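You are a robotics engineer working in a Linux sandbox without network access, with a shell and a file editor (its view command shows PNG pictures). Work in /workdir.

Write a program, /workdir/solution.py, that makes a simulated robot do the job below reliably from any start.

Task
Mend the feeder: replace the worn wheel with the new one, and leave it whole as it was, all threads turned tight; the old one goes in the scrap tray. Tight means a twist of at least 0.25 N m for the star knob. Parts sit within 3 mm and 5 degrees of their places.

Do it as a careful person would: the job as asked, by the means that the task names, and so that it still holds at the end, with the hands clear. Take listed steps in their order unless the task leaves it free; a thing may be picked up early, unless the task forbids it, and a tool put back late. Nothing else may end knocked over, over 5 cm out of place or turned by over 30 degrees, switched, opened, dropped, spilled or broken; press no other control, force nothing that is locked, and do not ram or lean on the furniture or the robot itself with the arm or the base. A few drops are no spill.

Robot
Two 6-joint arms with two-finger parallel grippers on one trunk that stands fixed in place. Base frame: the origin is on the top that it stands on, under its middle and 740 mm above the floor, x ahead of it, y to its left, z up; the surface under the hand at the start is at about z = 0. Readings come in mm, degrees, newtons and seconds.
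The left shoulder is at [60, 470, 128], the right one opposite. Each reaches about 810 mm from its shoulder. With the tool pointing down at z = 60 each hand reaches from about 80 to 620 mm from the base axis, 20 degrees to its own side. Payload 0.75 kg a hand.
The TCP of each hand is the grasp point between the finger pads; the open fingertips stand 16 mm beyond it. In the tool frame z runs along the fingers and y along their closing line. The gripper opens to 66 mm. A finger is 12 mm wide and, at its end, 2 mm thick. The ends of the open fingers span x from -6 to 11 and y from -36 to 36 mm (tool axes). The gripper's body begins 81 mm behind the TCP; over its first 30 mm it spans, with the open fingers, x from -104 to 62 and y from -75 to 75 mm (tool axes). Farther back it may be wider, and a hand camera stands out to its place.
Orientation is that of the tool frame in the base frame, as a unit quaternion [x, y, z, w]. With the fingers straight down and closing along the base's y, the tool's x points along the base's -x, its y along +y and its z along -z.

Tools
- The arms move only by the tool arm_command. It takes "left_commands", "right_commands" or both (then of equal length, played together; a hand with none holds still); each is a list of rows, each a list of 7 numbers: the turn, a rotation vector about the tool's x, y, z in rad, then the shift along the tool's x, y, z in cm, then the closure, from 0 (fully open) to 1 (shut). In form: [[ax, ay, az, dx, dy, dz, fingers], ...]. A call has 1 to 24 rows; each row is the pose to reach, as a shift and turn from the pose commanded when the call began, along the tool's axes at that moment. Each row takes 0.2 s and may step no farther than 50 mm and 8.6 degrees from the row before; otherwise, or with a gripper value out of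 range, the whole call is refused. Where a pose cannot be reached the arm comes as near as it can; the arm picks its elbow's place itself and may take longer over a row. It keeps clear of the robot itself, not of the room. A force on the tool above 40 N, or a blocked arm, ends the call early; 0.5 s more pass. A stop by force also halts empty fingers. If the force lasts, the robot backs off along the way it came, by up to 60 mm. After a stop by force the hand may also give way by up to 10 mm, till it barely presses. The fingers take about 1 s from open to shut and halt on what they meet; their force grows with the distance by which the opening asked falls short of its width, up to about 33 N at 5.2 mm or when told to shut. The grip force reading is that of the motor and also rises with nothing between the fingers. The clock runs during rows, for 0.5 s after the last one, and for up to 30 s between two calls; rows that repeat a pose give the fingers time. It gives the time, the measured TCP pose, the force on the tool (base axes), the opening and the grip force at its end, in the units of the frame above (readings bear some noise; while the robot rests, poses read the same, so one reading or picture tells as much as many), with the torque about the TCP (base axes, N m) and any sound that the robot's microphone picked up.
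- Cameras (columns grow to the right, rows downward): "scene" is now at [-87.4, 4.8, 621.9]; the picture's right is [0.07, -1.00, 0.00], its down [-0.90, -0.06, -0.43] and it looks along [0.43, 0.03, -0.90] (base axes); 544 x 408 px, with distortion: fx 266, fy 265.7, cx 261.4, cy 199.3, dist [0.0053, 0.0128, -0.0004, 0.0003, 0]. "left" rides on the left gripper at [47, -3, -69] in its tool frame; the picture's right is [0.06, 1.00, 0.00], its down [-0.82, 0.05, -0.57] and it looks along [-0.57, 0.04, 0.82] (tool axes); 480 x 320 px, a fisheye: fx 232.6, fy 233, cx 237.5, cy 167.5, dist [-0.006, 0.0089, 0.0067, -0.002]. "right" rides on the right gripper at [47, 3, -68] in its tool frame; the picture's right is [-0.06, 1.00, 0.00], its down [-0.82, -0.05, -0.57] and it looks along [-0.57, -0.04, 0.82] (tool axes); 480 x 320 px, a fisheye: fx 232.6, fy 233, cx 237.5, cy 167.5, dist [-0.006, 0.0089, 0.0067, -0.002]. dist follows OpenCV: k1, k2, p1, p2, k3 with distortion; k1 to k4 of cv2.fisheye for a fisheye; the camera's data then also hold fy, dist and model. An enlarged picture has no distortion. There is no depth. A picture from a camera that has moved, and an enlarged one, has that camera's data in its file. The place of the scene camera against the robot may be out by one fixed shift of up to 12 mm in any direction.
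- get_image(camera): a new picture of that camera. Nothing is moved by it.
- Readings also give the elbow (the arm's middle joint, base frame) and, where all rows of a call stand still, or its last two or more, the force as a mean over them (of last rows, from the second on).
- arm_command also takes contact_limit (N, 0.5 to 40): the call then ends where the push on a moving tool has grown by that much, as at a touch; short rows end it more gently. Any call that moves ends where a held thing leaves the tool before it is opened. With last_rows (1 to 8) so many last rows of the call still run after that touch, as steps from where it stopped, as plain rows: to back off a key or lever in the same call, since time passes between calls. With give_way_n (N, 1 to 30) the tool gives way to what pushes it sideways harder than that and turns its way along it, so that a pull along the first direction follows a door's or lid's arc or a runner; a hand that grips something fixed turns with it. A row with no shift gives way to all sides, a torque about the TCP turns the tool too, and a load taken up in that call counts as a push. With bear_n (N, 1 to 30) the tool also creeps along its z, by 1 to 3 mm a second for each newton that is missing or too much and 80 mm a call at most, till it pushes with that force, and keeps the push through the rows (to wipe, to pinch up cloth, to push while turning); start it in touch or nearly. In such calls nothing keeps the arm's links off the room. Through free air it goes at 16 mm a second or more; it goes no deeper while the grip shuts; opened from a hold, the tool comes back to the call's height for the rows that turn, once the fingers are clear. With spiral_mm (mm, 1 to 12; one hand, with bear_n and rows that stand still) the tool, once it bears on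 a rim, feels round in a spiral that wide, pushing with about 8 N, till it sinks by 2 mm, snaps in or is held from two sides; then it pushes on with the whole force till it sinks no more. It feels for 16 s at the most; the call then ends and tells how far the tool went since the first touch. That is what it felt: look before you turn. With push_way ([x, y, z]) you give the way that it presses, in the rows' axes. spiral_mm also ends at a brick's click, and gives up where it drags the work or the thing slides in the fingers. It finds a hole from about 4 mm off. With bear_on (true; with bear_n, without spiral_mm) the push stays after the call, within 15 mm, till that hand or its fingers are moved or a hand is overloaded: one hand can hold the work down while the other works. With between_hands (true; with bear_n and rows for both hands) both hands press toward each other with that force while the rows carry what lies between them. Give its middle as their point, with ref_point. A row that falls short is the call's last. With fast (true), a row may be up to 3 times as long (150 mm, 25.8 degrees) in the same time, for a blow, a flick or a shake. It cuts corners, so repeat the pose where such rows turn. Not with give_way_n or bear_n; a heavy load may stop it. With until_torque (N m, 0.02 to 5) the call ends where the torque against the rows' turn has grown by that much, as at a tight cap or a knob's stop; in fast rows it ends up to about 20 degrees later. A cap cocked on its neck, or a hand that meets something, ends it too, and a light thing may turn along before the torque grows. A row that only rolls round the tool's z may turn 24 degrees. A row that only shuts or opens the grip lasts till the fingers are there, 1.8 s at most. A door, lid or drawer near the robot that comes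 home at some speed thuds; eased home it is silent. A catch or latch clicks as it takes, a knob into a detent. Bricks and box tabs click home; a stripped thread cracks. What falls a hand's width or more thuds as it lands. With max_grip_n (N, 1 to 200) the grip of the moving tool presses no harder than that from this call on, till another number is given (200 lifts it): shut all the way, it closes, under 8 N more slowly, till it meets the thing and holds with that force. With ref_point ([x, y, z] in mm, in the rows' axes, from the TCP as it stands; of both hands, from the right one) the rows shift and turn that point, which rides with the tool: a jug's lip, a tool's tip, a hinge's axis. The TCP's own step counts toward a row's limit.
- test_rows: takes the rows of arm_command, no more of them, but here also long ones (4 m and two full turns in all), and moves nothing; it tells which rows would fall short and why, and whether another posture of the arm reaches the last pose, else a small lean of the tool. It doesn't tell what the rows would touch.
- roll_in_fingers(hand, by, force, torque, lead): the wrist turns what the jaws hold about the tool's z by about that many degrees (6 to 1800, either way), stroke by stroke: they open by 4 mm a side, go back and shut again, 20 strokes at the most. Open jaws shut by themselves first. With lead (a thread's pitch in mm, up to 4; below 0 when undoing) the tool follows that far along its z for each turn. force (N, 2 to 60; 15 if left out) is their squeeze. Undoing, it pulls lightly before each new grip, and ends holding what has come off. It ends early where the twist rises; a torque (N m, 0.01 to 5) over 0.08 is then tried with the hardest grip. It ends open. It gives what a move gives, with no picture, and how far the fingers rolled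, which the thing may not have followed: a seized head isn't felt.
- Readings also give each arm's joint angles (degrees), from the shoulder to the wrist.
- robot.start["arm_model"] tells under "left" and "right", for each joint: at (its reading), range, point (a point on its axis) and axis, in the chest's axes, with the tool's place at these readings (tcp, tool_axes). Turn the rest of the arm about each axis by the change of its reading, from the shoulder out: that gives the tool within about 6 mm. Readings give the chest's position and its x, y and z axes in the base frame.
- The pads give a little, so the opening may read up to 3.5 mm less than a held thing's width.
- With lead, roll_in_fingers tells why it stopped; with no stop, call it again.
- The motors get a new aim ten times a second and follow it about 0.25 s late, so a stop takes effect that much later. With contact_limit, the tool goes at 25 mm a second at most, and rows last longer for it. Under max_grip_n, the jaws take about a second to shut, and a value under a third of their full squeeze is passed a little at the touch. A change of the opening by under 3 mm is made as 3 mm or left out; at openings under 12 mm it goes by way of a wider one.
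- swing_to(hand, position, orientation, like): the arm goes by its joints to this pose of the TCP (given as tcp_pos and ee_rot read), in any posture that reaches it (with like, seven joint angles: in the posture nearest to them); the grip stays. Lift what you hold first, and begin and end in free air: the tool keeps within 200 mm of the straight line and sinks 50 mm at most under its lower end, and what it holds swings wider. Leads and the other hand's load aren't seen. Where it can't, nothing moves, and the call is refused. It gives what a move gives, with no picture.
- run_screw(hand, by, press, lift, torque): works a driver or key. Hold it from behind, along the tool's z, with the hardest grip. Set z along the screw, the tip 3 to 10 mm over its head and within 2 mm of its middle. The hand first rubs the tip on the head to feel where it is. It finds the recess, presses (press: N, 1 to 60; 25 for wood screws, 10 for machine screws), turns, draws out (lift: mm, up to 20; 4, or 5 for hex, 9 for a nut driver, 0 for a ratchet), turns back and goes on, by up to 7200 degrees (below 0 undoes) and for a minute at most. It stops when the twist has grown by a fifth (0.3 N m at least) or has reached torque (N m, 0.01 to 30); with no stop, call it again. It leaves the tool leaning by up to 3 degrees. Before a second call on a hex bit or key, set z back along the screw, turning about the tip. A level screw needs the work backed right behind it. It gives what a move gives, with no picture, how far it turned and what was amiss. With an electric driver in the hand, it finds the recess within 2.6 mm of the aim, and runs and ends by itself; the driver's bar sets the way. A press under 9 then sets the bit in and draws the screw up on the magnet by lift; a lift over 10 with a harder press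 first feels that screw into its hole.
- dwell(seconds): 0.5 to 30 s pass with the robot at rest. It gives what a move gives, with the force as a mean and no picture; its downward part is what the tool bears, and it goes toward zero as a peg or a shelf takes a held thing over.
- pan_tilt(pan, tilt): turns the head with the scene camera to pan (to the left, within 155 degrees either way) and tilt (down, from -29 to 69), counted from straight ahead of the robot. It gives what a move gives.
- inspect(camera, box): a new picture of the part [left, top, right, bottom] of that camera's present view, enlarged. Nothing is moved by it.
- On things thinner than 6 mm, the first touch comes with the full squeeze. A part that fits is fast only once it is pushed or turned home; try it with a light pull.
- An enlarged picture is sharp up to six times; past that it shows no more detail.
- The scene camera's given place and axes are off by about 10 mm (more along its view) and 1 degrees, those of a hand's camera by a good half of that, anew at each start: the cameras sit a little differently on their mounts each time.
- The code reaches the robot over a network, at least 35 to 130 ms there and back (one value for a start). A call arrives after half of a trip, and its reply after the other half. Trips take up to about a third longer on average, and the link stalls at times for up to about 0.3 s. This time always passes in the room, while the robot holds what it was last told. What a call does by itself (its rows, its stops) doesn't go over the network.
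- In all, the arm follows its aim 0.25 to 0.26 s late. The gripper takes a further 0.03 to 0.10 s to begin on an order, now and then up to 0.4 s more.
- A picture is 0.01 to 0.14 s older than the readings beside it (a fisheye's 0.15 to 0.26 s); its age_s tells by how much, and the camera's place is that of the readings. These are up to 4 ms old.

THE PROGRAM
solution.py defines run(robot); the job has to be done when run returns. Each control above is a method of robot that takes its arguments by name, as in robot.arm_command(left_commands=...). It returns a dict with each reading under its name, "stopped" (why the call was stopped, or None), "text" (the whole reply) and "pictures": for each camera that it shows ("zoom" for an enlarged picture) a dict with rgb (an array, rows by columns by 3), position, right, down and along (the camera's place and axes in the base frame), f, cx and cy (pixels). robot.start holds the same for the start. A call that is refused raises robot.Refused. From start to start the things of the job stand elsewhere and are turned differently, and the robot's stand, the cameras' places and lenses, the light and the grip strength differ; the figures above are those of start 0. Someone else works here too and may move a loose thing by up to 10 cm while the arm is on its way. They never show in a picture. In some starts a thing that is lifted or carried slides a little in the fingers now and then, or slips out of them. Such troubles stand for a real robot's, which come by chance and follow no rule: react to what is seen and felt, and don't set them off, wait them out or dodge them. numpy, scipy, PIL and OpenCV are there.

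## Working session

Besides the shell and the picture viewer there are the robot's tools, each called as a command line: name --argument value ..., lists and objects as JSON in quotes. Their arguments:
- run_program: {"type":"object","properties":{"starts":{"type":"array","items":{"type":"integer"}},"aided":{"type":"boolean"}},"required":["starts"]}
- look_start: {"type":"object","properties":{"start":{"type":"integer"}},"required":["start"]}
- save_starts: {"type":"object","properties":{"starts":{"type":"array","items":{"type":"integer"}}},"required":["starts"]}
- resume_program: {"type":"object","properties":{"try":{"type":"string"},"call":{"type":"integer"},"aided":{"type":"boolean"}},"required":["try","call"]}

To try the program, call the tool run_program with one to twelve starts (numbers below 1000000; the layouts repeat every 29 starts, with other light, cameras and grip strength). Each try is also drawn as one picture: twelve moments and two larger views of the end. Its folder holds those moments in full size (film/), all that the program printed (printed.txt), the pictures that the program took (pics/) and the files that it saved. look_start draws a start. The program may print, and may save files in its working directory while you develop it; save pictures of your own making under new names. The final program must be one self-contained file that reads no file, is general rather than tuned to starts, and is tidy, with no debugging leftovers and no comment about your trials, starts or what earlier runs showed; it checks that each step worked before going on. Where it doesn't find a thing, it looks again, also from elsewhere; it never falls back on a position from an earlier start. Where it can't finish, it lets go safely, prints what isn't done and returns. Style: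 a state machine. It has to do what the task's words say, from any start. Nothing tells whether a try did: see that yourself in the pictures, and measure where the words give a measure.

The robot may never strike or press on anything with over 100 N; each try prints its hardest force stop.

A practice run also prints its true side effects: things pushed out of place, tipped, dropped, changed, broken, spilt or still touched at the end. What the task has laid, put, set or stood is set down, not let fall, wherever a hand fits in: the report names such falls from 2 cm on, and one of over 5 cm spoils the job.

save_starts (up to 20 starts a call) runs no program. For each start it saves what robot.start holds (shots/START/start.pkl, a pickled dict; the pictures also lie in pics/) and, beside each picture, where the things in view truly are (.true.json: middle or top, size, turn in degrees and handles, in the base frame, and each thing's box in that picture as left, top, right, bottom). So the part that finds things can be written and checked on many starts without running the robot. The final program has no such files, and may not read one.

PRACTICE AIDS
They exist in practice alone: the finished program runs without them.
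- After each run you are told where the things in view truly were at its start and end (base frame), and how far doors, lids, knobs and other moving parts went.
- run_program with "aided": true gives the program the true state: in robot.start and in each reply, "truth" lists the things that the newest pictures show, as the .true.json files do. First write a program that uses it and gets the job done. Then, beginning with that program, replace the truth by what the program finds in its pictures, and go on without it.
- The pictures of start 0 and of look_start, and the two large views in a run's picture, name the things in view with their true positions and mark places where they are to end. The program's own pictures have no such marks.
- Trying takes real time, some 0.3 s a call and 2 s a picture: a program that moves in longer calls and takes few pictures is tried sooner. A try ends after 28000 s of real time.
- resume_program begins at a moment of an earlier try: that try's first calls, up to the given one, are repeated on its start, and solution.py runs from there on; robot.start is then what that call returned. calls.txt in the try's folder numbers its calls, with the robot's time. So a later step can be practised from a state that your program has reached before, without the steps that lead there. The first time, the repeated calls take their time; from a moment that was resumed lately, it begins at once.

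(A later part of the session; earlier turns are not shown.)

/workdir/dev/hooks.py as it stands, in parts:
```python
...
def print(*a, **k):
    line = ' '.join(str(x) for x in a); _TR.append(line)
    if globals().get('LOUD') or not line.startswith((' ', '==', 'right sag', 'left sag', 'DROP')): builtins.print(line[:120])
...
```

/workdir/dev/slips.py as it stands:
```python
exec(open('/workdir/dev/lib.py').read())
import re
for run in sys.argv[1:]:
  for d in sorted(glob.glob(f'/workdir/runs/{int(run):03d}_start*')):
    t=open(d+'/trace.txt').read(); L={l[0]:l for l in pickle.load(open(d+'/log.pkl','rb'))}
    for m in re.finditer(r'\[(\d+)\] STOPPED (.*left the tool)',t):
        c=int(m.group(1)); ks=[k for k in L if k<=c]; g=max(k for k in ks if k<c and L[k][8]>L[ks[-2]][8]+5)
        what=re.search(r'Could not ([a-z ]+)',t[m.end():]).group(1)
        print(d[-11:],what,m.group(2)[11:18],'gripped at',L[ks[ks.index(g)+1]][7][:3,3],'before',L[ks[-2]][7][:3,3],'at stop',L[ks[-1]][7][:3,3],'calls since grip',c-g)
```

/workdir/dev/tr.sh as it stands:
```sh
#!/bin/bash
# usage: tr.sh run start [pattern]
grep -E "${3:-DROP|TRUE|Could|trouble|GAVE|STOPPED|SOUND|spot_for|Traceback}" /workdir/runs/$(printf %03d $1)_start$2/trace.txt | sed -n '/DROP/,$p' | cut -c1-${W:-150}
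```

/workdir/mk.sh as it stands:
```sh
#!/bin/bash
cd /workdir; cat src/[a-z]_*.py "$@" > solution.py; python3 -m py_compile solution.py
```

View /workdir/runs/023_start42/film.png

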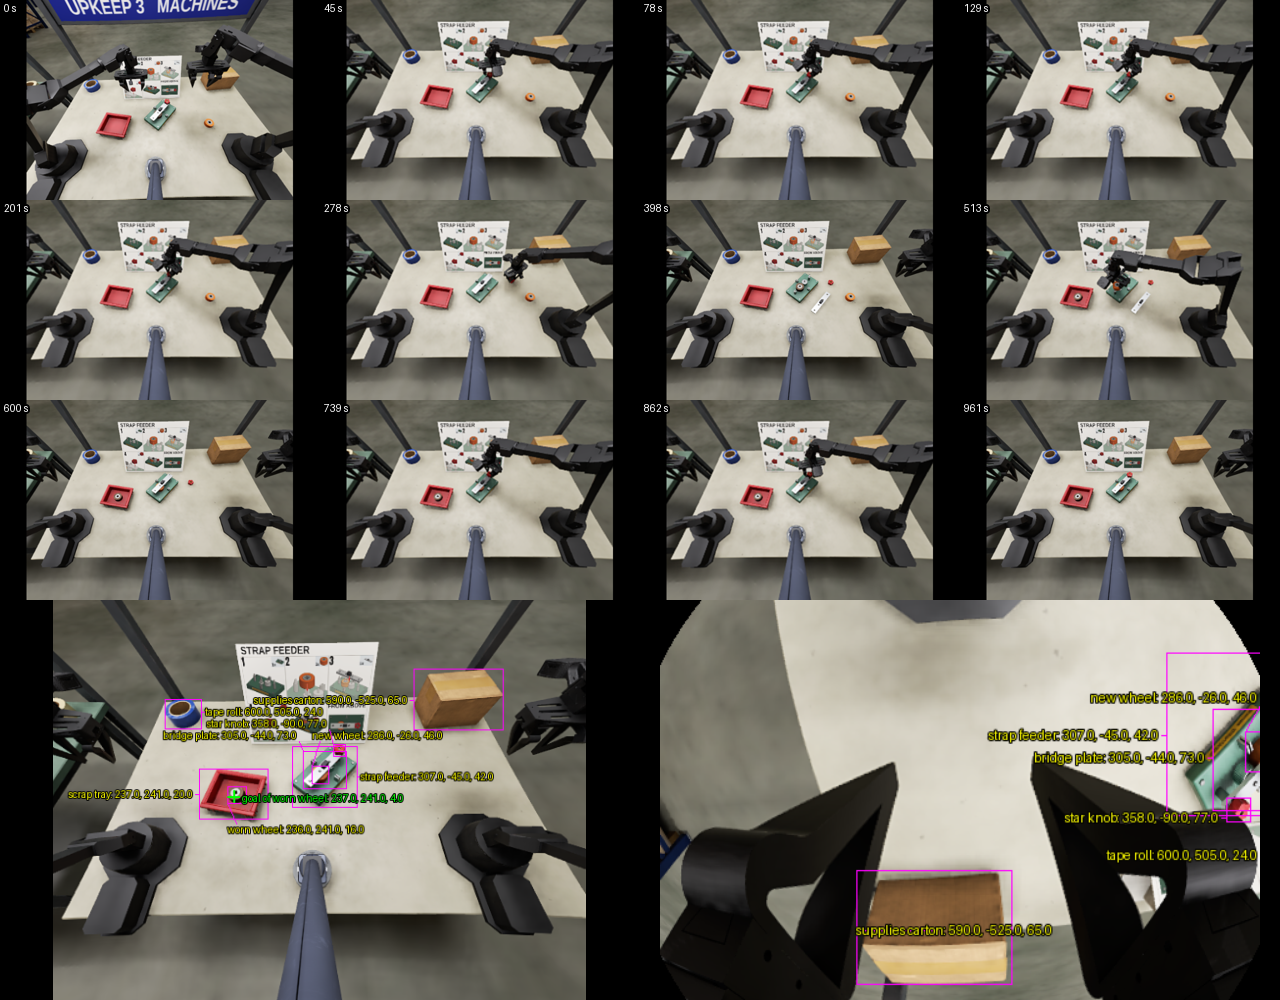

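```bash
cd /workdir; awk '/\[328\] STOPPED/{f=1} f{print; n++} n>62{exit}' runs/023_start42/trace.txt | cut -c1-170
```

```text
   [328] STOPPED stopped in row 2 (left hand): the held thing left the tool; the commanded pose is now the measured one
Could not put the worn wheel in the scrap tray: stopped in row 2 (left hand): the held thing left the tool; the commanded pose is now the measured one.
== [328] recover  t=542s
== [331] survey  t=545s
   [333] regain_aim left [-0.01 -2.19 -0.44 -0.12 -0.62  0.24] [ 0.   -1.25 -0.52  0.    0.    0.  ]
   [335] travel left [240.  479.3 230.  180. ] miss [ 2.28  0.16  0.15  0.    0.07 -0.  ] lean 0 q [-1. 96. -6.] J7 3 stretch 346 gap 12.0
    [337] #64 scene sees feeder 0.87/261 off [ 0.03 -0.02 -0.05 -0.01  0.   -0.  ] sd [0.77 0.14 0.96 0.14 0.17 0.09] exp 10.0 0.4s
   [337] find feeder True [322.01 -53.74   0.   -40.92] tilt 0
    [338] #65 scene sees scrap tray 0.89/181 off [-6.77 -4.82 10.61 -0.2  -0.18 -0.6 ] sd [0.59 0.44 0.88 0.15 0.2  0.09] exp 10.0 0.3s
   [338] find scrap tray True [247.16 229.74   0.    79.1 ] tilt 0
    [339] #66 scene sees new wheel 1.00/160 off [-0.43  0.42  0.78  0.17  0.2  -0.06] sd [1.09 1.14 1.88 0.58 0.63 1.86] exp 10.0 0.1s
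   [339] find new wheel True [ 245.27 -351.03    0.     -1.86] tilt 0
    [340] #67 scene sees worn wheel 0.89/139 off [-0.06  0.02  0.59  0.17  0.13  0.19] sd [1.66 0.26 2.29 0.7  0.75 2.16] exp 10.0 0.1s
   [340] find worn wheel True [300.79 -35.38  34.29 -40.73] tilt 0
    [341] #68 scene sees bridge plate 1.00/226 off [-0.28  0.09  0.44 -0.31  0.13 -0.  ] sd [0.98 0.52 2.03 0.48 0.53 0.08] exp 10.0 0.2s
   [341] find bridge plate True [ 217.57 -169.09    0.    -40.39] tilt 0
    [342] #69 scene sees star knob 0.99/142 off [ 4.   -2.21 -5.88  0.24  0.18  0.05] sd [3.29 1.8  4.3  1.23 1.32 1.13] exp 10.0 0.1s
   [342] find star knob True [ 360.67 -248.14    0.   -179.3 ] tilt 0
== [342] rescue  t=559s
   [345] travel right [298.72 -33.68 124.3  -40.73] miss [1.08 2.36 1.37 0.03 0.11 0.37] lean 0 q [  1.  83. -75.] J7 -78 stretch 532 gap 66.0
    [346] #70 right sees worn wheel 0.93/145 off [-0.08 -0.06 -1.35 -0.39  0.12 -0.25] sd [0.15 0.15 0.24 0.4  0.4  1.05] exp 8.8 0.1s
   [347] travel right [298.68 -33.26  86.94 -40.98] miss [-0.61 -0.02 -0.93 -0.5   0.52  0.13] lean 0 q [  1.  77. -75.] J7 -78 stretch 522 gap 66.0
    [348] #71 right sees worn wheel 0.92/143 off [ 0.42  0.27  0.    0.06 -0.13 -0.26] sd [0.14 0.14 0.19 0.35 0.37 1.  ] exp 4.1 0.1s
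    [349] #72 right sees feeder 0.92/219 off [-0.03 -0.   -0.76 -0.24  0.08 -0.03] sd [0.09 0.1  0.13 0.12 0.11 0.07] exp 3.9 0.2s
    [350] #73 right sees worn wheel 0.91/141 off [ 0.34  0.16  0.15  0.1   0.03 -0.41] sd [0.14 0.13 0.18 0.34 0.36 0.97] exp 1.0 0.1s
== [350] scrap_wheel  t=572s
   [352] travel right [ 240.  -479.5  230.   180. ] miss [ 1.71 -2.27  0.66  0.02  0.26 -0.25] lean 0 q [ 1. 96.  0.] J7 -3 stretch 346 gap 66.0
   [355] travel left [289.44 -33.2  123.79 169.08] miss [ 0.11 -0.47 -1.48 -0.25 -0.14 -0.16] lean 12 q [-12.  83.  60.] J7 -59 stretch 555 gap 66.0
    [356] #74 left sees feeder 0.86/255 off [-0.17 -0.13  0.09 -0.05  0.15 -0.06] sd [0.11 0.11 0.18 0.15 0.13 0.07] exp 4.4 0.2s
   [357] travel left [296.79 -34.62  88.58 169.08] miss [ 0.51  2.35 -2.81  0.1   0.11  0.43] lean 12 q [-12.  77.  60.] J7 -59 stretch 548 gap 66.0
    [358] #75 left sees feeder 0.86/240 off [ 0.05  0.18 -0.2   0.01 -0.03 -0.02] sd [0.09 0.11 0.14 0.14 0.11 0.07] exp 1.2 0.1s
   [363] settle left [-0.88 -0.28 -0.71  0.06  0.08 -0.2 ] F [-5.1 14.4 -1.3]
   [369] slide left left 0.3 push 8 [ 0.59 -0.07 -0.34  0.03  0.09  0.08] F [ 0.5 -1.6  4.4] drag [6.2 7.  6.9] [3.4 3.7 4.4]
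   [369] settle left [ 0.59 -0.07 -0.34  0.03  0.09  0.08] F [ 0.5 -1.6  4.4]
   [387] slide left left -0.5 push 16 [ 0.66 -0.36 -0.52 -0.14 -0.07  0.23] F [-5.5 13.8 -3.6] drag [5.9 5.8 4.1] [3.4 3.7 4.4]
    [388] #76 left sees worn wheel 0.93/136 off [ 0.87 -0.15  0.34  0.08 -0.32 -0.3 ] sd [0.16 0.1  0.13 0.3  0.26 1.15] exp 2.0 0.1s
   [388] see_load [  6.43  -0.03 -20.39  -0.19 -11.7    0.52] 149.2 gap 50.7
   [389] travel left [248.82 228.36 105.27 139.42] miss [0.61 0.62 0.1  0.11 0.17 0.17] lean 12 q [-5. 54. 15.] J7 -15 stretch 307 gap 50.7
    [390] #77 left sees scrap tray 0.99/136 off [ 5.09  2.94 -1.75  0.08  0.16  0.11] sd [0.16 0.11 0.18 0.4  0.21 0.06] exp 10.1 0.2s
   [391] travel left [254.41 230.99  47.27 139.59] miss [ 0.56  1.32 -1.28  0.18  0.05  0.21] lean 12 q [-5. 41. 15.] J7 -14 stretch 281 gap 50.7
    [392] #78 left sees worn wheel 0.75/109 off [-0.09  0.04 -0.06  0.18  0.34  0.07] sd [0.21 0.14 0.16 0.36 0.41 1.12] exp 2.0 0.1s
   [392] see_load [  6.54   0.   -20.43  -0.11 -12.08   0.56] 149.2 gap 50.7
   [401] slide left left 16.8 push 5 [ -0.52   0.49 -16.84  -0.02   0.11   0.19] F [ 0.8  0.7 11.4] drag [5.9 5.8 4.1] [4.2 3.1 3.1]
    [405] #79 left sees worn wheel 0.95/148 off [-0.19 -0.05  1.72  0.07 -0.23 -0.2 ] sd [0.18 0.15 0.2  0.33 0.35 1.09] exp 7.6 0.1s
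== [405] survey  t=655s
   [406] travel left [240.  479.3 230.  180. ] miss [ 1.55  0.82  1.35  0.29 -0.33  0.03] lean 0 q [-1. 97. -6.] J7 3 stretch 345 gap 62.7
    [408] #80 scene sees feeder 0.88/279 off [-0.05 -0.    0.06  0.    0.01 -0.  ] sd [0.75 0.13 0.94 0.14 0.16 0.09] exp 10.0 0.4s
   [408] find feeder True [322.01 -53.74   0.   -40.92] tilt 0
    [409] #81 scene sees scrap tray 0.90/184 off [-11.11  -7.1   10.52  -0.22  -0.15  -0.14] sd [0.59 0.44 0.89 0.15 0.2  0.09] exp 10.0 0.2s
   [409] find scrap tray True [247.1  229.45   0.    79.13] tilt 0
    [410] #82 scene sees new wheel 1.00/160 off [-0.44  0.47  0.83  0.14  0.24  0.01] sd [1.08 1.14 1.86 0.58 0.62 1.86] exp 10.0 0.1s
   [410] find new wheel True [ 245.25 -351.02    0.     -1.84] tilt 0
    [411] #83 scene sees worn wheel 0.98/153 off [-3.61 -0.24  0.51  0.08  0.09  0.65] sd [1.38 1.04 2.29 0.71 0.83 1.93] exp 10.0 0.1s
   [411] find worn wheel True [249.78 231.64   4.   -70.53] tilt 0
    [412] #84 scene sees bridge plate 1.00/226 off [-0.16  0.11  0.36 -0.3   0.1  -0.  ] sd [0.98 0.52 2.03 0.48 0.53 0.08] exp 10.0 0.2s
   [412] find bridge plate True [ 217.58 -169.08    0.    -40.39] tilt 0
    [413] #85 scene sees star knob 0.99/142 off [ 4.56 -2.44 -6.42  0.3   0.18  0.02] sd [3.31 1.82 4.32 1.23 1.32 1.13] exp 10.0 0.1s
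   [413] find star knob True [ 360.71 -248.13    0.   -179.28] tilt 0
== [413] fit_wheel  t=666s
   [414] travel right [ 248.25 -351.11   91.    178.16] miss [-0.36 -0.25  2.02  0.    0.34  0.26] lean 0 q [ 1. 63. 38.] J7 35 stretch 272 gap 66.0
    [415] #86 right sees new wheel 0.99/156 off [-2.81  0.81 -0.86  0.03  0.01  0.04] sd [0.12 0.14 0.21 0.41 0.32 1.  ] exp 11.0 0.1s
   [416] travel right [ 245.54 -350.37   55.    178.19] miss [-2.28 -0.44 -0.09 -0.04  0.19  0.06] lean 0 q [ 1. 54. 38.] J7 35 stretch 252 gap 66.0
    [417] #87 right sees new wheel 0.95/151 off [-0.27 -0.07  0.5  -0.07  0.24 -0.53] sd [0.12 0.13 0.17 0.38 0.33 1.1 ] exp 7.8 0.1s
```

```bash
cd /workdir; grep -n -E "wiggle|slide|settle|see_load" runs/023_start41/trace.txt | awk -F'[][]' '$2>375 && $2<520' | cut -c1-190
```

```text
269:   [378] see_load [  2.93  -0.01 -20.01  -0.07   0.08   0.  ] 30.4 gap 50.7
272:   [381] see_load [  2.93   0.01 -20.02  -0.01   0.09  -0.  ] 30.5 gap 50.7
273:   [382] settle left [-0.11  0.03 -0.58 -0.06  0.02 -0.04] F [  1.8 -15.6  -0.5]
274:   [396] slide left left 8.6 push 9 [ 0.28  0.45 -8.62 -0.11 -0.08  0.19] F [-0.3 -5.1 12. ] drag [5.2 6.8 2.1] [2.9 0.5 2.3]
275:   [397] wiggle 0.6 [158.35 -22.5   57.49  58.15] F [-1.3  9.2  4.6]
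276:   [399] slide left left 8.7 push 9 [ 0.17  0.66 -8.7  -0.02 -0.02 -0.43] F [ 0.3 -4.6 12.9] drag [5.2 6.8 2.1] [2.9 0.5 2.3]
277:   [400] wiggle 1.0 [158.34 -22.6   57.3   58.76] F [-2.7 13.   7.1]
278:   [401] slide left left 8.6 push 9 [ 0.11  0.72 -8.57  0.18  0.09 -0.29] F [ 0.1  1.  11.9] drag [5.2 6.8 2.1] [2.9 0.5 2.3]
279:   [402] wiggle 1.5 [158.35 -22.81  57.01  58.41] F [-2.4 10.6 10. ]
280:   [403] slide left left 8.3 push 9 [ 0.27  0.95 -8.26  0.28  0.15 -0.29] F [-0.4  2.  14.6] drag [5.2 6.8 2.1] [2.9 0.5 2.3]
281:   [419] slide left left -1.0 push 16 [-0.18  0.89 -0.98  0.32  0.09  0.01] F [ 1.2 -6.  -3.3] drag [6.7 5.5 6.5] [2.9 0.5 2.3]
283:   [420] see_load [  3.58   0.12 -23.3    0.4   -0.21   0.  ] 32.8 gap 50.3
286:   [423] see_load [  3.59   0.11 -23.3    0.39  -0.21   0.  ] 32.8 gap 50.3
287:   [428] settle left [ 0.14  0.35 -0.45  0.01 -0.17  0.06] F [ 0.7 -7.  -1.4]
288:   [446] slide left left 5.5 push 9 [-0.17  0.58 -5.5   0.56  0.07  0.14] F [ 0.1 -5.5 13.5] drag [6.7 5.5 6.5] [0.7 2.2 2.8]
308:   [465] settle right [-1.1   0.02  0.94  0.01  0.19 -0.09] F [ 2.4 -0.6  3.5]
309:   [471] slide right left -1.0 push 8 [ 0.49 -0.44  1.04  0.17 -0.2  -0.16] F [1.  0.3 4.4] drag [6.8 6.7 3.7] [2.9 2.5 4.4]
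310:   [471] settle right [ 0.49 -0.44  1.04  0.17 -0.2  -0.16] F [1.  0.3 4.4]
311:   [477] slide right left -2.4 push 16 [-0.73 -0.37 -2.44 -0.23  0.53  0.26] F [ 4.8  4.1 -4.6] drag [8.  7.8 4.6] [2.9 2.5 4.4]
313:   [478] see_load [  2.11   4.38 -25.93  -0.38   0.3   -0.  ] 90.0 gap 24.4
317:   [481] see_load [  2.2    4.41 -28.27   0.16  -0.44  -0.  ] 89.7 gap 24.4
320:   [484] see_load [  2.2    4.49 -28.29   0.11  -0.3   -0.  ] 89.8 gap 24.4
321:   [490] settle right [-0.37  0.27  0.08  0.19  0.15  0.35] F [-0.2  0.7  0.8]
322:   [500] slide right left 10.1 push 9 [ -0.19  -0.36 -10.12  -0.27   0.1   -0.07] F [ 0.9  1.4 13.9] drag [8.  7.8 4.6] [2.1 0.6 2.8]
323:   [501] wiggle 0.6 [ 162.07  -42.73   92.89 -179.96] F [ 0.2 -7.3  6.3]
324:   [503] slide right left 9.7 push 9 [-0.52 -0.27 -9.72 -0.27  0.11 -0.3 ] F [ 0.4 -5.1 16.5] drag [8.  7.8 4.6] [2.1 0.6 2.8]
325:   [504] wiggle 1.0 [161.55 -42.62  91.73 179.02] F [ 1.2 -5.7 14.7]
326:   [505] slide right left 8.6 push 9 [ 0.14 -0.33 -8.63  0.07 -0.14  0.16] F [ 0.6 -0.9 17.7] drag [8.  7.8 4.6] [2.1 0.6 2.8]
327:   [506] wiggle 1.5 [162.3  -42.66  89.46 178.77] F [ 0.  -5.4 13. ]
328:   [507] slide right left 6.3 push 9 [-0.66 -0.36 -6.33 -0.26 -0.01  0.41] F [ 1.5 -0.7 18.4] drag [8.  7.8 4.6] [2.1 0.6 2.8]
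```

```bash
cd /workdir; python3 dev/slips.py 16 18 19 20 23 2>&1 | cut -c1-220; cat dev/fallen.py
```

```text
Traceback (most recent call last):
  File "/workdir/dev/slips.py", line 5, in <module>
    t=open(d+'/trace.txt').read(); L={l[0]:l for l in pickle.load(open(d+'/log.pkl','rb'))}
      ~~~~^^^^^^^^^^^^^^^^
FileNotFoundError: [Errno 2] No such file or directory: '/workdir/runs/016_start0/trace.txt'
exec(open('/workdir/dev/lib.py').read())
from multiprocessing import Pool
class RB:
    def __init__(s,p): s.start={'pictures':{'scene':p}}
    def get_image(s,camera): return s.start
def bench_of(snap):
    b=Bench([]); b.poses={NAMED[k]:T for k,T in snap['poses'].items()}; b.seated={NAMED[k] for k in snap['seated']}; return b
def one(a):
    tag,s,d=a; th=NAMED[s['name']]; b=bench_of(s['snap']); b.forget(th)
    lens=Lens(RB(s['whole']),'scene'); shot=Shot(dict(rgb=s['raw'],f=s['f'],cx=s['centre'][0],cy=s['centre'][1])); shot.raw=s['raw']
    pics=sorted(glob.glob(d+'/pics/*_scene.png'),key=lambda f:int(os.path.basename(f).split('_')[0])); ims=[loadpic(p) for p in pics]
    k=int(np.argmin([np.abs(i['rgb'].astype(int)-s['whole']['rgb']).mean() for i in ims])); early=View(Lens(RB(ims[max(k-2,1)]),'scene')).log
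    lens.shoot=lambda *a:shot; v=View(lens,s['camera'],earlier=early); eye=s['camera'][:3,3]
    G=b.guesses; log=[]
    def near(view,thing):
        for poses,doubt in G(view,thing):
            p=poses[0][:3,3]+th.level*UP; c=eye+(s['c']-eye)*(p[2]-eye[2])/(s['c'][2]-eye[2])
            if norm(p-c)<35: log.append(f'{len(poses)}@{poses[0][2,3]:.0f}'); yield poses,doubt
    b.guesses=near; S=b.sight; F=[]
    def sight(*a): F.append(S(*a)); log.append(f'{F[-1].share:.2f}/{F[-1].count}'); return F[-1]
    b.sight=sight; t=time.process_time(); ok=b.find(v,th)
    T=b.poses.get(th,SAME); mid=carry(T,[(th.bounds.min(0)+th.bounds.max(0))/2])[0]
    print(tag,th.name,ok,' '.join(log),f'tilt {tilt_of(T):.0f} true {s["truth"]["tilt"]}','off',(mid-s['c']).round(),f'{time.process_time()-t:.1f}s')
    if not F: return np.zeros((9,9,3),np.uint8)
    f=max(F,key=lambda f:f.share*f.good+f.share*f.count/1e4); return draw(th,shot,f.T,f.blockers,float(os.environ.get("S",300))/shot.size[0],f'{tag} {f.share:.2f}')
A=[(f'{d.split("start")[-1]}.{k}',s,d) for d in sorted(glob.glob('/workdir/runs/021_start*')) for k,s in enumerate(pickle.load(open(d+'/shots.pkl','rb')))]
if sys.argv[1:]: A=[a for a in A if a[0] in sys.argv[1:] or a[1]['name'].split()[-1] in sys.argv[1:]]
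if len(A)==1:
    import cProfile,pstats; cProfile.run('one(A[0])','/tmp/prof'); pstats.Stats('/tmp/prof').sort_stats('tottime').print_stats(10)
else:
    with Pool(2) as p: sheet(p.map(one,A,1),int(os.environ.get("C",5)))
```

```bash
cd /workdir; ls runs | sed 's/_start.*//' | uniq -c | tr '\n' ' '; for r in 19 20; do python3 dev/slips.py $r 2>&1 | cut -c1-220; done; grep -l "left the tool" runs/*/printed.txt
```

```text
      1 003       1 004       1 005       4 006       2 007       1 008       1 009       1 010       1 011       1 012       1 013       1 014       2 015       4 016       2 017      12 018      12 019      12 020       6 021       3 022      12 023 019_start16 put the worn wheel in the scrap tray row 1 ( gripped at [309.36 -52.6   53.27] before [309.25 -51.62  86.98] at stop [308.65 -52.02  88.78] calls since grip 18
019_start20 put the bridge plate back row 11  gripped at [ 363.27 -138.82   26.93] before [ 362.93 -138.07   39.25] at stop [ 251.66 -132.92   88.15] calls since grip 8
019_start20 put the bridge plate back row 1 ( gripped at [ 288.54 -124.6    27.58] before [ 287.68 -124.77   39.69] at stop [ 288.61 -120.     23.54] calls since grip 7
019_start28 put the bridge plate back row 5 ( gripped at [169.26 -62.61  26.36] before [169.36 -63.41  37.82] at stop [244.86 -36.89  80.08] calls since grip 8
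020_start20 fit the new wheel row 7 ( gripped at [ 286.76 -356.3    20.05] before [ 287.13 -357.21   33.51] at stop [ 257.68 -276.61   44.5 ] calls since grip 7
020_start29 put the bridge plate back row 6 ( gripped at [  -2.16 -218.98   27.14] before [  -2.65 -218.71   39.03] at stop [  70.96 -160.28   39.26] calls since grip 8
020_start30 fit the new wheel row 8 ( gripped at [ 223.04 -199.37   21.15] before [ 222.3  -199.48   33.19] at stop [273.47 -59.4   92.63] calls since grip 8
020_start33 put the worn wheel in the scrap tray row 8 ( gripped at [206.5   99.16  54.67] before [206.72  98.   101.13] at stop [222.64 257.93  96.65] calls since grip 18
runs/019_start16/printed.txt
runs/019_start20/printed.txt
runs/019_start28/printed.txt
runs/020_start20/printed.txt
runs/020_start29/printed.txt
runs/020_start30/printed.txt
runs/020_start33/printed.txt
runs/023_start42/printed.txt
```

```bash
cd /workdir; sed -i 's/^SEED, DROPS, ORDER = .*/SEED, DROPS, ORDER = 0, 8, (KNOB, NEW_WHEEL, PLATE, WORN_WHEEL)/' dev/x_drop.py; ./mk.sh dev/hooks.py dev/x_drop.py
```

```text
(no output)
```

run_program --starts '[0,1,2,3,4,5]' --aided true

```text
start 0: the program ran to its end; ended at 1328 s after 730 calls; force stops 0; side effects: none; picture: runs/024_start0/film.png
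truly, at the start (base frame, mm): strap feeder middle [180.0, -6.0, 42.0], turned -97.0 degrees; new wheel middle [267.0, -178.0, 12.0], turned -40.0 degrees; bridge plate middle [181.0, -4.0, 73.0], turned -97.0 degrees; star knob middle [172.0, -74.0, 77.0], turned -97.0 degrees; worn wheel middle [184.0, 22.0, 46.0], turned -97.0 degrees; scrap tray top [174.0, 264.0, 4.0], turned -91.0 degrees; leaflet middle [478.0, 13.0, 133.0], turned -100.0 degrees; scrap tray middle [174.0, 264.0, 20.0], turned -91.0 degrees
truly, at the end (base frame, mm): strap feeder middle [180.0, -6.0, 42.0], turned -97.0 degrees; new wheel middle [259.0, -196.0, 12.0], turned 19.0 degrees; bridge plate middle [205.0, -144.0, 13.0], turned 39.0 degrees; star knob middle [90.0, -200.0, 10.0], turned -90.0 degrees; worn wheel middle [184.0, 22.0, 46.0], turned -97.0 degrees; scrap tray top [174.0, 264.0, 4.0], turned -91.0 degrees; scrap tray middle [174.0, 264.0, 20.0], turned -91.0 degrees; tape roll middle [550.0, 555.0, 24.0], turned 0.0 degrees; leaflet middle [478.0, 13.0, 133.0], turned -100.0 degrees
Could not pick up a fallen part: the bridge plate is not where it was
Could not pick up a fallen part: the bridge plate is not where it was
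Could not pick up a fallen part: the bridge plate is not where it was
Could not pick up a fallen part: the bridge plate is not where it was
Could not pick up a fallen part: the bridge plate is not where it was
Could not pick up a fallen part: the bridge plate is not where it was
Could not pick up a fallen part: the bridge plate is not where it was
GAVE UP on bridge plate

start 1: the program ran to its end; ended at 920 s after 843 calls; force stops 0; side effects: none; picture: runs/024_start1/film.png
truly, at the start (base frame, mm): strap feeder middle [346.0, -7.0, 42.0], turned -85.0 degrees; new wheel middle [237.0, -209.0, 12.0], turned -149.0 degrees; bridge plate middle [346.0, -5.0, 73.0], turned -85.0 degrees; star knob middle [353.0, -75.0, 77.0], turned -85.0 degrees; worn wheel middle [344.0, 21.0, 46.0], turned -85.0 degrees; scrap tray top [147.0, 194.0, 4.0], turned -83.0 degrees; scrap tray middle [147.0, 194.0, 20.0], turned -83.0 degrees; leaflet middle [578.0, -40.0, 133.0], turned -91.0 degrees
truly, at the end (base frame, mm): strap feeder middle [346.0, -7.0, 42.0], turned -85.0 degrees; new wheel middle [186.0, -246.0, 12.0], turned -128.0 degrees; bridge plate middle [219.0, -102.0, 13.0], turned 71.0 degrees; star knob middle [356.0, -206.0, 10.0], turned -96.0 degrees; worn wheel middle [238.0, 200.0, 12.0], turned -55.0 degrees; scrap tray top [147.0, 195.0, 4.0], turned -83.0 degrees; scrap tray middle [147.0, 195.0, 20.0], turned -83.0 degrees; supplies carton middle [590.0, -525.0, 65.0], turned -86.0 degrees; tape roll middle [600.0, 505.0, 24.0], turned 0.0 degrees
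trouble the new wheel is not where it was

start 2: the program ran to its end; ended at 865 s after 795 calls; force stops 0; side effects: none; picture: runs/024_start2/film.png
truly, at the start (base frame, mm): strap feeder middle [229.0, -100.0, 42.0], turned -94.0 degrees; new wheel middle [188.0, -271.0, 12.0], turned -33.0 degrees; bridge plate middle [230.0, -98.0, 73.0], turned -94.0 degrees; star knob middle [224.0, -168.0, 77.0], turned -94.0 degrees; worn wheel middle [232.0, -72.0, 46.0], turned -94.0 degrees; scrap tray top [213.0, 149.0, 4.0], turned -88.0 degrees; tape roll middle [550.0, 455.0, 24.0], turned 0.0 degrees; supplies carton middle [540.0, -575.0, 65.0], turned -86.0 degrees; leaflet middle [437.0, -110.0, 133.0], turned -92.0 degrees
truly, at the end (base frame, mm): strap feeder middle [229.0, -100.0, 42.0], turned -94.0 degrees; new wheel middle [3.0, -149.0, 12.0], turned -30.0 degrees; bridge plate middle [279.0, -157.0, 44.0], turned 94.0 degrees; star knob middle [144.0, -199.0, 10.0], turned 32.0 degrees; worn wheel middle [232.0, -72.0, 46.0], turned -95.0 degrees; scrap tray top [213.0, 149.0, 4.0], turned -88.0 degrees; leaflet middle [441.0, -111.0, 133.0], turned -90.0 degrees; scrap tray middle [213.0, 149.0, 20.0], turned -88.0 degrees; tape roll middle [550.0, 455.0, 24.0], turned 0.0 degrees
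Could not pick up a fallen part: the fingers met something beside the new wheel
Could not pick up a fallen part: the new wheel does not lie within the hand's reach
Could not pick up a fallen part: the new wheel found no ground where it was to stand
Could not free the hands: stopped in row 2 (right hand): the held thing left the tool; the commanded pose is now the mea
Could not pick up a fallen part: the fingers missed the bridge plate
Could not pick up a fallen part: the fingers missed the bridge plate
Could not pick up a fallen part: the fingers missed the bridge plate
Could not pick up a fallen part: the fingers missed the bridge plate
Could not pick up a fallen part: the fingers missed the bridge plate
Could not pick up a fallen part: the fingers missed the bridge plate
Could not pick up a fallen part: the fingers missed the bridge plate
GAVE UP on bridge plate

start 3: the program ran to its end; ended at 948 s after 569 calls; force stops 0; side effects: none; picture: runs/024_start3/film.png
truly, at the start (base frame, mm): strap feeder middle [180.0, -68.0, 42.0], turned -68.0 degrees; new wheel middle [137.0, -321.0, 12.0], turned 84.0 degrees; bridge plate middle [180.0, -66.0, 73.0], turned -68.0 degrees; star knob middle [206.0, -131.0, 77.0], turned -68.0 degrees; worn wheel middle [170.0, -42.0, 46.0], turned -68.0 degrees; scrap tray top [181.0, 214.0, 4.0], turned -118.0 degrees; leaflet middle [499.0, -109.0, 133.0], turned -81.0 degrees; scrap tray middle [181.0, 214.0, 20.0], turned -118.0 degrees; supplies carton middle [540.0, -575.0, 65.0], turned -86.0 degrees
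truly, at the end (base frame, mm): strap feeder middle [180.0, -68.0, 42.0], turned -68.0 degrees; new wheel middle [168.0, -225.0, 12.0], turned 92.0 degrees; bridge plate middle [245.0, -102.0, 45.0], turned -64.0 degrees; star knob middle [202.0, -255.0, 10.0], turned -157.0 degrees; worn wheel middle [170.0, -42.0, 46.0], turned -68.0 degrees; scrap tray top [181.0, 214.0, 4.0], turned -118.0 degrees; leaflet middle [499.0, -109.0, 133.0], turned -81.0 degrees; scrap tray middle [181.0, 214.0, 20.0], turned -118.0 degrees; tape roll middle [550.0, 455.0, 24.0], turned 0.0 degrees
Could not pick up a fallen part: the bridge plate is not where it was
Could not pick up a fallen part: the bridge plate is not where it was
Could not pick up a fallen part: the bridge plate is not where it was
Could not pick up a fallen part: there is no way to grip the bridge plate as it lies
Could not pick up a fallen part: the bridge plate is not where it was
Could not pick up a fallen part: there is no way to grip the bridge plate as it lies
Could not pick up a fallen part: the bridge plate is not where it was
GAVE UP on bridge plate

start 4: the program ran to its end; ended at 303 s after 274 calls; force stops 0; side effects: none; picture: runs/024_start4/film.png
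truly, at the start (base frame, mm): strap feeder middle [194.0, 83.0, 42.0], turned -118.0 degrees; new wheel middle [260.0, -137.0, 12.0], turned -46.0 degrees; bridge plate middle [195.0, 85.0, 73.0], turned -118.0 degrees; star knob middle [163.0, 23.0, 77.0], turned -118.0 degrees; worn wheel middle [207.0, 108.0, 46.0], turned -118.0 degrees; scrap tray top [236.0, 354.0, 4.0], turned -117.0 degrees; scrap tray middle [236.0, 354.0, 20.0], turned -117.0 degrees; leaflet middle [531.0, 154.0, 133.0], turned -81.0 degrees
truly, at the end (base frame, mm): strap feeder middle [194.0, 83.0, 42.0], turned -118.0 degrees; new wheel middle [260.0, -137.0, 12.0], turned -46.0 degrees; bridge plate middle [195.0, 85.0, 73.0], turned -118.0 degrees; star knob middle [132.0, -137.0, 10.0], turned -173.0 degrees; worn wheel middle [207.0, 108.0, 46.0], turned -118.0 degrees; scrap tray top [236.0, 354.0, 4.0], turned -117.0 degrees; scrap tray middle [236.0, 354.0, 20.0], turned -117.0 degrees; leaflet middle [531.0, 154.0, 133.0], turned -81.0 degrees; supplies carton middle [590.0, -425.0, 65.0], turned -86.0 degrees

start 5: the program ran to its end; ended at 850 s after 840 calls; force stops 1, the hardest at 43 N; side effects: none; picture: runs/024_start5/film.png
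truly, at the start (base frame, mm): strap feeder middle [203.0, -139.0, 42.0], turned -96.0 degrees; new wheel middle [412.0, -341.0, 12.0], turned -161.0 degrees; bridge plate middle [203.0, -137.0, 73.0], turned -96.0 degrees; star knob middle [196.0, -207.0, 77.0], turned -96.0 degrees; worn wheel middle [206.0, -111.0, 46.0], turned -96.0 degrees; scrap tray top [290.0, 99.0, 4.0], turned -87.0 degrees; tape roll middle [600.0, 455.0, 24.0], turned 0.0 degrees; supplies carton middle [590.0, -575.0, 65.0], turned -86.0 degrees; leaflet middle [521.0, -49.0, 133.0], turned -96.0 degrees
truly, at the end (base frame, mm): strap feeder middle [203.0, -139.0, 42.0], turned -96.0 degrees; new wheel middle [365.0, -310.0, 12.0], turned -170.0 degrees; bridge plate middle [254.0, -337.0, 13.0], turned 107.0 degrees; star knob middle [347.0, -257.0, 10.0], turned -121.0 degrees; worn wheel middle [272.0, 60.0, 16.0], turned -94.0 degrees; scrap tray top [294.0, 100.0, 4.0], turned -85.0 degrees; supplies carton middle [590.0, -575.0, 65.0], turned -86.0 degrees; tape roll middle [600.0, 455.0, 24.0], turned 0.0 degrees; scrap tray middle [294.0, 100.0, 20.0], turned -85.0 degrees
trouble the new wheel is not where it was
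trouble stopped in row 2 (left hand): the force on the tool passed its limit at 43 N (the readings are from after the st
```

```bash
cd /workdir; tail -25 runs/024_start4/trace.txt | cut -c1-170; for s in 0 3; do echo "--- $s"; dev/tr.sh 24 $s | head -24; done
```

```text
   [272] travel left [203.33 103.43 157.3  152.86] miss [-0.97  1.23 -0.9  -0.2   0.17  0.15] lean 0 q [-0. 79. 41.] J7 -41 stretch 458 gap 35.0
    [273] #53 left sees feeder 0.66/137 BAD off [ 19.9  -14.95  -6.65  -2.58  -3.91  -3.5 ] sd [0.22 0.17 0.4  0.33 0.46 0.12] exp 22.7 0.6s
    [274] #54 left sees feeder 0.63/132 BAD off [ 19.97 -15.1   -6.61  -2.6   -3.99  -3.52] sd [0.22 0.18 0.4  0.33 0.47 0.12] exp 24.7 1.1s
 Traceback (most recent call last):
  File "solution.py", line 1962, in run
    for s in ('clear_view', 'survey', 'undo_knob', 'survey', 'lift_plate', 'survey'): getattr(job, s)()
                                                                                      ~~~~~~~~~~~~~~~^^
  File "solution.py", line 1890, in new
    print(f'== [{CALLS[0]}] {name}  t={time.time()-T0:.0f}s'); STATES.append((CALLS[0], name, snapshot(self))); return old(self)
                                                                                                                       ~~~^^^^^^
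  File "solution.py", line 1730, in lift_plate
    arm = self.hands.fetch(PLATE, [0, 0])
  File "solution.py", line 1438, in fetch
    self.pick(arm, part, self.approach(arm, part, part.grasps, onward[index]))
                         ~~~~~~~~~~~~~^^^^^^^^^^^^^^^^^^^^^^^^^^^^^^^^^^^^^^^
  File "solution.py", line 1454, in approach
    self.see_feeder(arm)
    ~~~~~~~~~~~~~~~^^^^^
  File "solution.py", line 1375, in see_feeder
    raise Trouble("the feeder is not where it was")
<run_path>.Trouble: the feeder is not where it was

  File "solution.py", line 1375, in see_feeder
    raise Trouble("the feeder is not where it was")
<run_path>.Trouble: the feeder is not where it was
--- 0
DROP [311] star knob from [ 151. -130.   80.]
 TRUE [329] star knob ([181.0, -154.0, 18.0], 90) SEEN [ 173. -156.   19.] 89 next RESCUE
   [355] spot_for star knob [  88.   -200.     12.53  121.08] None tilt 41 lean 40
 TRUE [379] star knob ([90.0, -200.0, 10.0], 0) SEEN [  83. -205.   10.] 0 next SCRAP_WHEEL
DROP [398] new wheel from [207. -62. 101.]
 TRUE [410] new wheel ([228.0, -89.0, 42.0], 0) SEEN [219. -92.  42.] 0 next RESCUE
   [438] spot_for new wheel [ 248. -200.    0.   20.] None tilt 0 lean 0
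 TRUE [461] new wheel ([259.0, -196.0, 12.0], 0) SEEN [ 251. -199.   12.] 0 next SCRAP_WHEEL
DROP [482] bridge plate from [ 216. -140.   59.]
 TRUE [503] bridge plate ([205.0, -144.0, 13.0], 114) SEEN [ 144. -135.  101.] 116 next RESCUE
Could not pick up a fallen part: the bridge plate is not where it was
 TRUE [540] bridge plate ([205.0, -144.0, 13.0], 114) SEEN [ 144. -135.  100.] 116 next RESCUE
Could not pick up a fallen part: the bridge plate is not where it was
 TRUE [575] bridge plate ([205.0, -144.0, 13.0], 114) SEEN [ 144. -135.  101.] 116 next RESCUE
Could not pick up a fallen part: the bridge plate is not where it was
 TRUE [611] bridge plate ([205.0, -144.0, 13.0], 114) SEEN [ 144. -135.  101.] 116 next RESCUE
Could not pick up a fallen part: the bridge plate is not where it was
 TRUE [646] bridge plate ([205.0, -144.0, 13.0], 114) SEEN [ 144. -135.  100.] 116 next RESCUE
Could not pick up a fallen part: the bridge plate is not where it was
 TRUE [681] bridge plate ([205.0, -144.0, 13.0], 114) SEEN [ 153. -137.   85.] 116 next RESCUE
Could not pick up a fallen part: the bridge plate is not where it was
 TRUE [717] bridge plate ([205.0, -144.0, 13.0], 114) SEEN [ 144. -135.  101.] 116 next RESCUE
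Could not pick up a fallen part: the bridge plate is not where it was
GAVE UP on bridge plate
--- 3
DROP [313] star knob from [ 204. -133.   99.]
 TRUE [324] star knob ([180.0, -233.0, 10.0], 0) SEEN [ 179. -235.   10.] 0 next SCRAP_WHEEL
DROP [344] new wheel from [ 150. -183.   71.]
 TRUE [355] new wheel ([168.0, -225.0, 12.0], 0) SEEN [ 166. -227.   12.] 0 next SCRAP_WHEEL
DROP [375] bridge plate from [190. -89. 101.]
 TRUE [396] bridge plate ([245.0, -102.0, 45.0], 102) SEEN [ 251. -118.   22.] 113 next RESCUE
Could not pick up a fallen part: the bridge plate is not where it was
 TRUE [430] bridge plate ([245.0, -102.0, 45.0], 102) SEEN [ 252. -116.   19.] 113 next RESCUE
Could not pick up a fallen part: the bridge plate is not where it was
 TRUE [463] bridge plate ([245.0, -102.0, 45.0], 102) SEEN [ 242. -113.   37.] 113 next RESCUE
Could not pick up a fallen part: the bridge plate is not where it was
 TRUE [496] bridge plate ([245.0, -102.0, 45.0], 102) SEEN [ 251. -118.   22.] 113 next RESCUE
Could not pick up a fallen part: there is no way to grip the bridge plate as it lies
 TRUE [508] bridge plate ([245.0, -102.0, 45.0], 102) SEEN [ 249. -112.   21.] 113 next RESCUE
Could not pick up a fallen part: the bridge plate is not where it was
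 TRUE [543] bridge plate ([245.0, -102.0, 45.0], 102) SEEN [ 251. -114.   18.] 113 next RESCUE
Could not pick up a fallen part: there is no way to grip the bridge plate as it lies
 TRUE [555] bridge plate ([245.0, -102.0, 45.0], 102) SEEN [ 249. -112.   21.] 113 next RESCUE
Could not pick up a fallen part: the bridge plate is not where it was
GAVE UP on bridge plate
```

```bash
cd /workdir; cat dev/show.py dev/lib.py; grep -n "fingers\|left sees\|travel left" runs/024_start4/trace.txt | cut -c1-200; grep -n "left sees feeder\|fingers" runs/0{18,19,20,23}_start{4,33}/trace.txt 2>/dev/null | cut -c1-200 | head -12
```

```text
exec(open('/workdir/dev/lib.py').read())
# usage: show.py cols scale run:start idx idx ... run:start idx ...
cols,scale=int(sys.argv[1]),float(sys.argv[2]); ims=[]
for a in sys.argv[3:]:
    if ':' in a: F=fits_of(a); r=a; continue
    d=F[int(a)]; ims.append(draw(model_of(d),shot_of(d),d['T'],d['blockers'],scale,f"{r} #{a} {d['model']} {d['share']:.2f}/{d['count']}"))
sheet(ims,cols)
import glob,pickle,json,os,sys,time
_src=''.join(open(f).read() for f in sorted(glob.glob('/workdir/src/[a-z]_*.py')))
open('/tmp/all.py','w').write(_src); exec(compile(_src,'/tmp/all.py','exec'))
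np.set_printoptions(precision=2, suppress=True, linewidth=220)
NAMED = {t.name: t for t in THINGS}
def deg6(v): return np.r_[v[:3],np.degrees(v[3:])]
def loadpic(path):
    p=json.load(open(path[:-4]+'.json')); p['rgb']=cv2.imread(path)[...,::-1].copy(); return p
def rundir(r): return r if os.path.isdir(r) else glob.glob(f'/workdir/runs/{int(r.split(":")[0]):03d}_start{r.split(":")[1]}')[0]
def fits_of(r): return pickle.load(open(rundir(r)+'/fits.pkl','rb'))
def model_of(d): return NAMED.get(d['model']) or Fingers(d['half']*2)
def shot_of(d):
    raw=cv2.imdecode(d['jpg'],1); s=Shot(dict(rgb=raw,f=d['f'],cx=d['centre'][0],cy=d['centre'][1])); s.raw=raw; return s
def draw(model,shot,T,blockers,scale=1.0,text='',gain=1.0):
    im=cv2.resize((shot.raw[...,::-1]*gain).clip(0,255).astype(np.uint8),None,fx=scale,fy=scale,interpolation=cv2.INTER_CUBIC)
    P,px,n,kinds,w=visible_outline(model,T,shot,blockers)
    if len(P):
        off,cl=seek_edges(shot,px,n,kinds,max(2.0,0.5*shot.f/np.median(P[:,2])))
        for p,o,c in zip(px,off,cl):
            cv2.circle(im,tuple(np.round(((p+0.5)*scale-0.5)*16).astype(int)),18,(0,255,0) if abs(o)<1.4 and c>0.25 else (255,0,255) if c>0.25 else (255,255,0),-1,cv2.LINE_AA,4)
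    cv2.putText(im,text,(4,16),0,0.5,(0,0,0),3); cv2.putText(im,text,(4,16),0,0.5,(0,255,255),1)
    return im
def sheet(ims,cols,out='/tmp/a.png'):
    h=max(i.shape[0] for i in ims); w=max(i.shape[1] for i in ims); P=[]
    for i in ims:
        c=np.zeros((h,w,3),np.uint8); c[:i.shape[0],:i.shape[1]]=i; P.append(c)
    while len(P)%cols: P.append(np.zeros((h,w,3),np.uint8))
    cv2.imwrite(out,np.vstack([np.hstack(P[j:j+cols]) for j in range(0,len(P),cols)]))
def truth_of(n):
    T={}
    for f in glob.glob(f'/workdir/shots/{n}/pics/*.true.json'):
        d=json.load(open(f)); d=d if isinstance(d,list) else d.get('things',d)
        T.update({t['name']:t for t in d if 'centre' in t})
    return T
5:   [10] travel left [240.1 479.5 230.  180. ] miss [ 0.3   1.1  -2.9  -0.23  0.46  0.11] lean 1 q [-0. 94. -3.] J7 3 stretch 353 gap 66.0
17:    #5 fingers 1.00/129 [ 57.17   1.31 -68.94]
200:   [269] travel left [294.5  41.5 100.  135. ] miss [ 0.6  -0.7  -0.6  -0.19 -0.17 -0.08] lean 0 q [ 0. 78. 16.] J7 -16 stretch 518 gap 66.0
201:    #52 fingers 1.00/127 [ 47.9   -1.55 -70.03]
202:   [272] travel left [203.33 103.43 157.3  152.86] miss [-0.97  1.23 -0.9  -0.2   0.17  0.15] lean 0 q [-0. 79. 41.] J7 -41 stretch 458 gap 35.0
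203:    [273] #53 left sees feeder 0.66/137 BAD off [ 19.9  -14.95  -6.65  -2.58  -3.91  -3.5 ] sd [0.22 0.17 0.4  0.33 0.46 0.12] exp 22.7 0.6s
204:    [274] #54 left sees feeder 0.63/132 BAD off [ 19.97 -15.1   -6.61  -2.6   -3.99  -3.52] sd [0.22 0.18 0.4  0.33 0.47 0.12] exp 24.7 1.1s
runs/020_start33/trace.txt:17:    #5 fingers 0.99/130 [ 49.33   2.27 -76.62]
runs/020_start33/trace.txt:185:    #48 fingers 1.00/128 [ 46.44  -7.96 -76.72]
runs/020_start33/trace.txt:187:    [253] #49 left sees feeder 0.59/130 BAD off [ 21.95   3.48 -18.    -0.71  -1.4   -2.82] sd [0.3  0.28 0.81 0.46 0.62 0.12] exp 22.7 1.5s
runs/020_start33/trace.txt:188:    [254] #50 left sees feeder 0.96/208 off [24.85  5.25 -3.79  2.21 -6.49 -3.03] sd [0.15 0.13 0.28 0.19 0.22 0.09] exp 24.8 3.2s
runs/020_start33/trace.txt:190:    [256] #51 left sees feeder 0.91/188 off [ 0.02 -0.34  0.37 -0.23  0.03 -0.25] sd [0.12 0.1  0.19 0.14 0.17 0.07] exp 1.3 0.2s
runs/020_start33/trace.txt:217:    [301] #60 left sees feeder 0.90/270 off [ 1.31 -1.04 -0.58 -0.44 -0.4   0.04] sd [0.11 0.08 0.17 0.11 0.15 0.06] exp 4.2 0.3s
runs/020_start33/trace.txt:219:    [303] #61 left sees feeder 0.87/240 off [ 0.27  0.25  0.1  -0.03 -0.17 -0.02] sd [0.1  0.08 0.14 0.1  0.13 0.07] exp 1.2 0.1s
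```

```bash
cd /workdir; python3 dev/show.py 2 1.0 24:4 53 54 20:33 49 50; python3 -c "
import cv2;i=cv2.imread('/tmp/a.png');print(i.shape);cv2.imwrite('/tmp/a.png',cv2.resize(i,None,fx=1100/i.shape[1],fy=1100/i.shape[1],interpolation=cv2.INTER_AREA))"
```

```text
(960, 960, 3)
```

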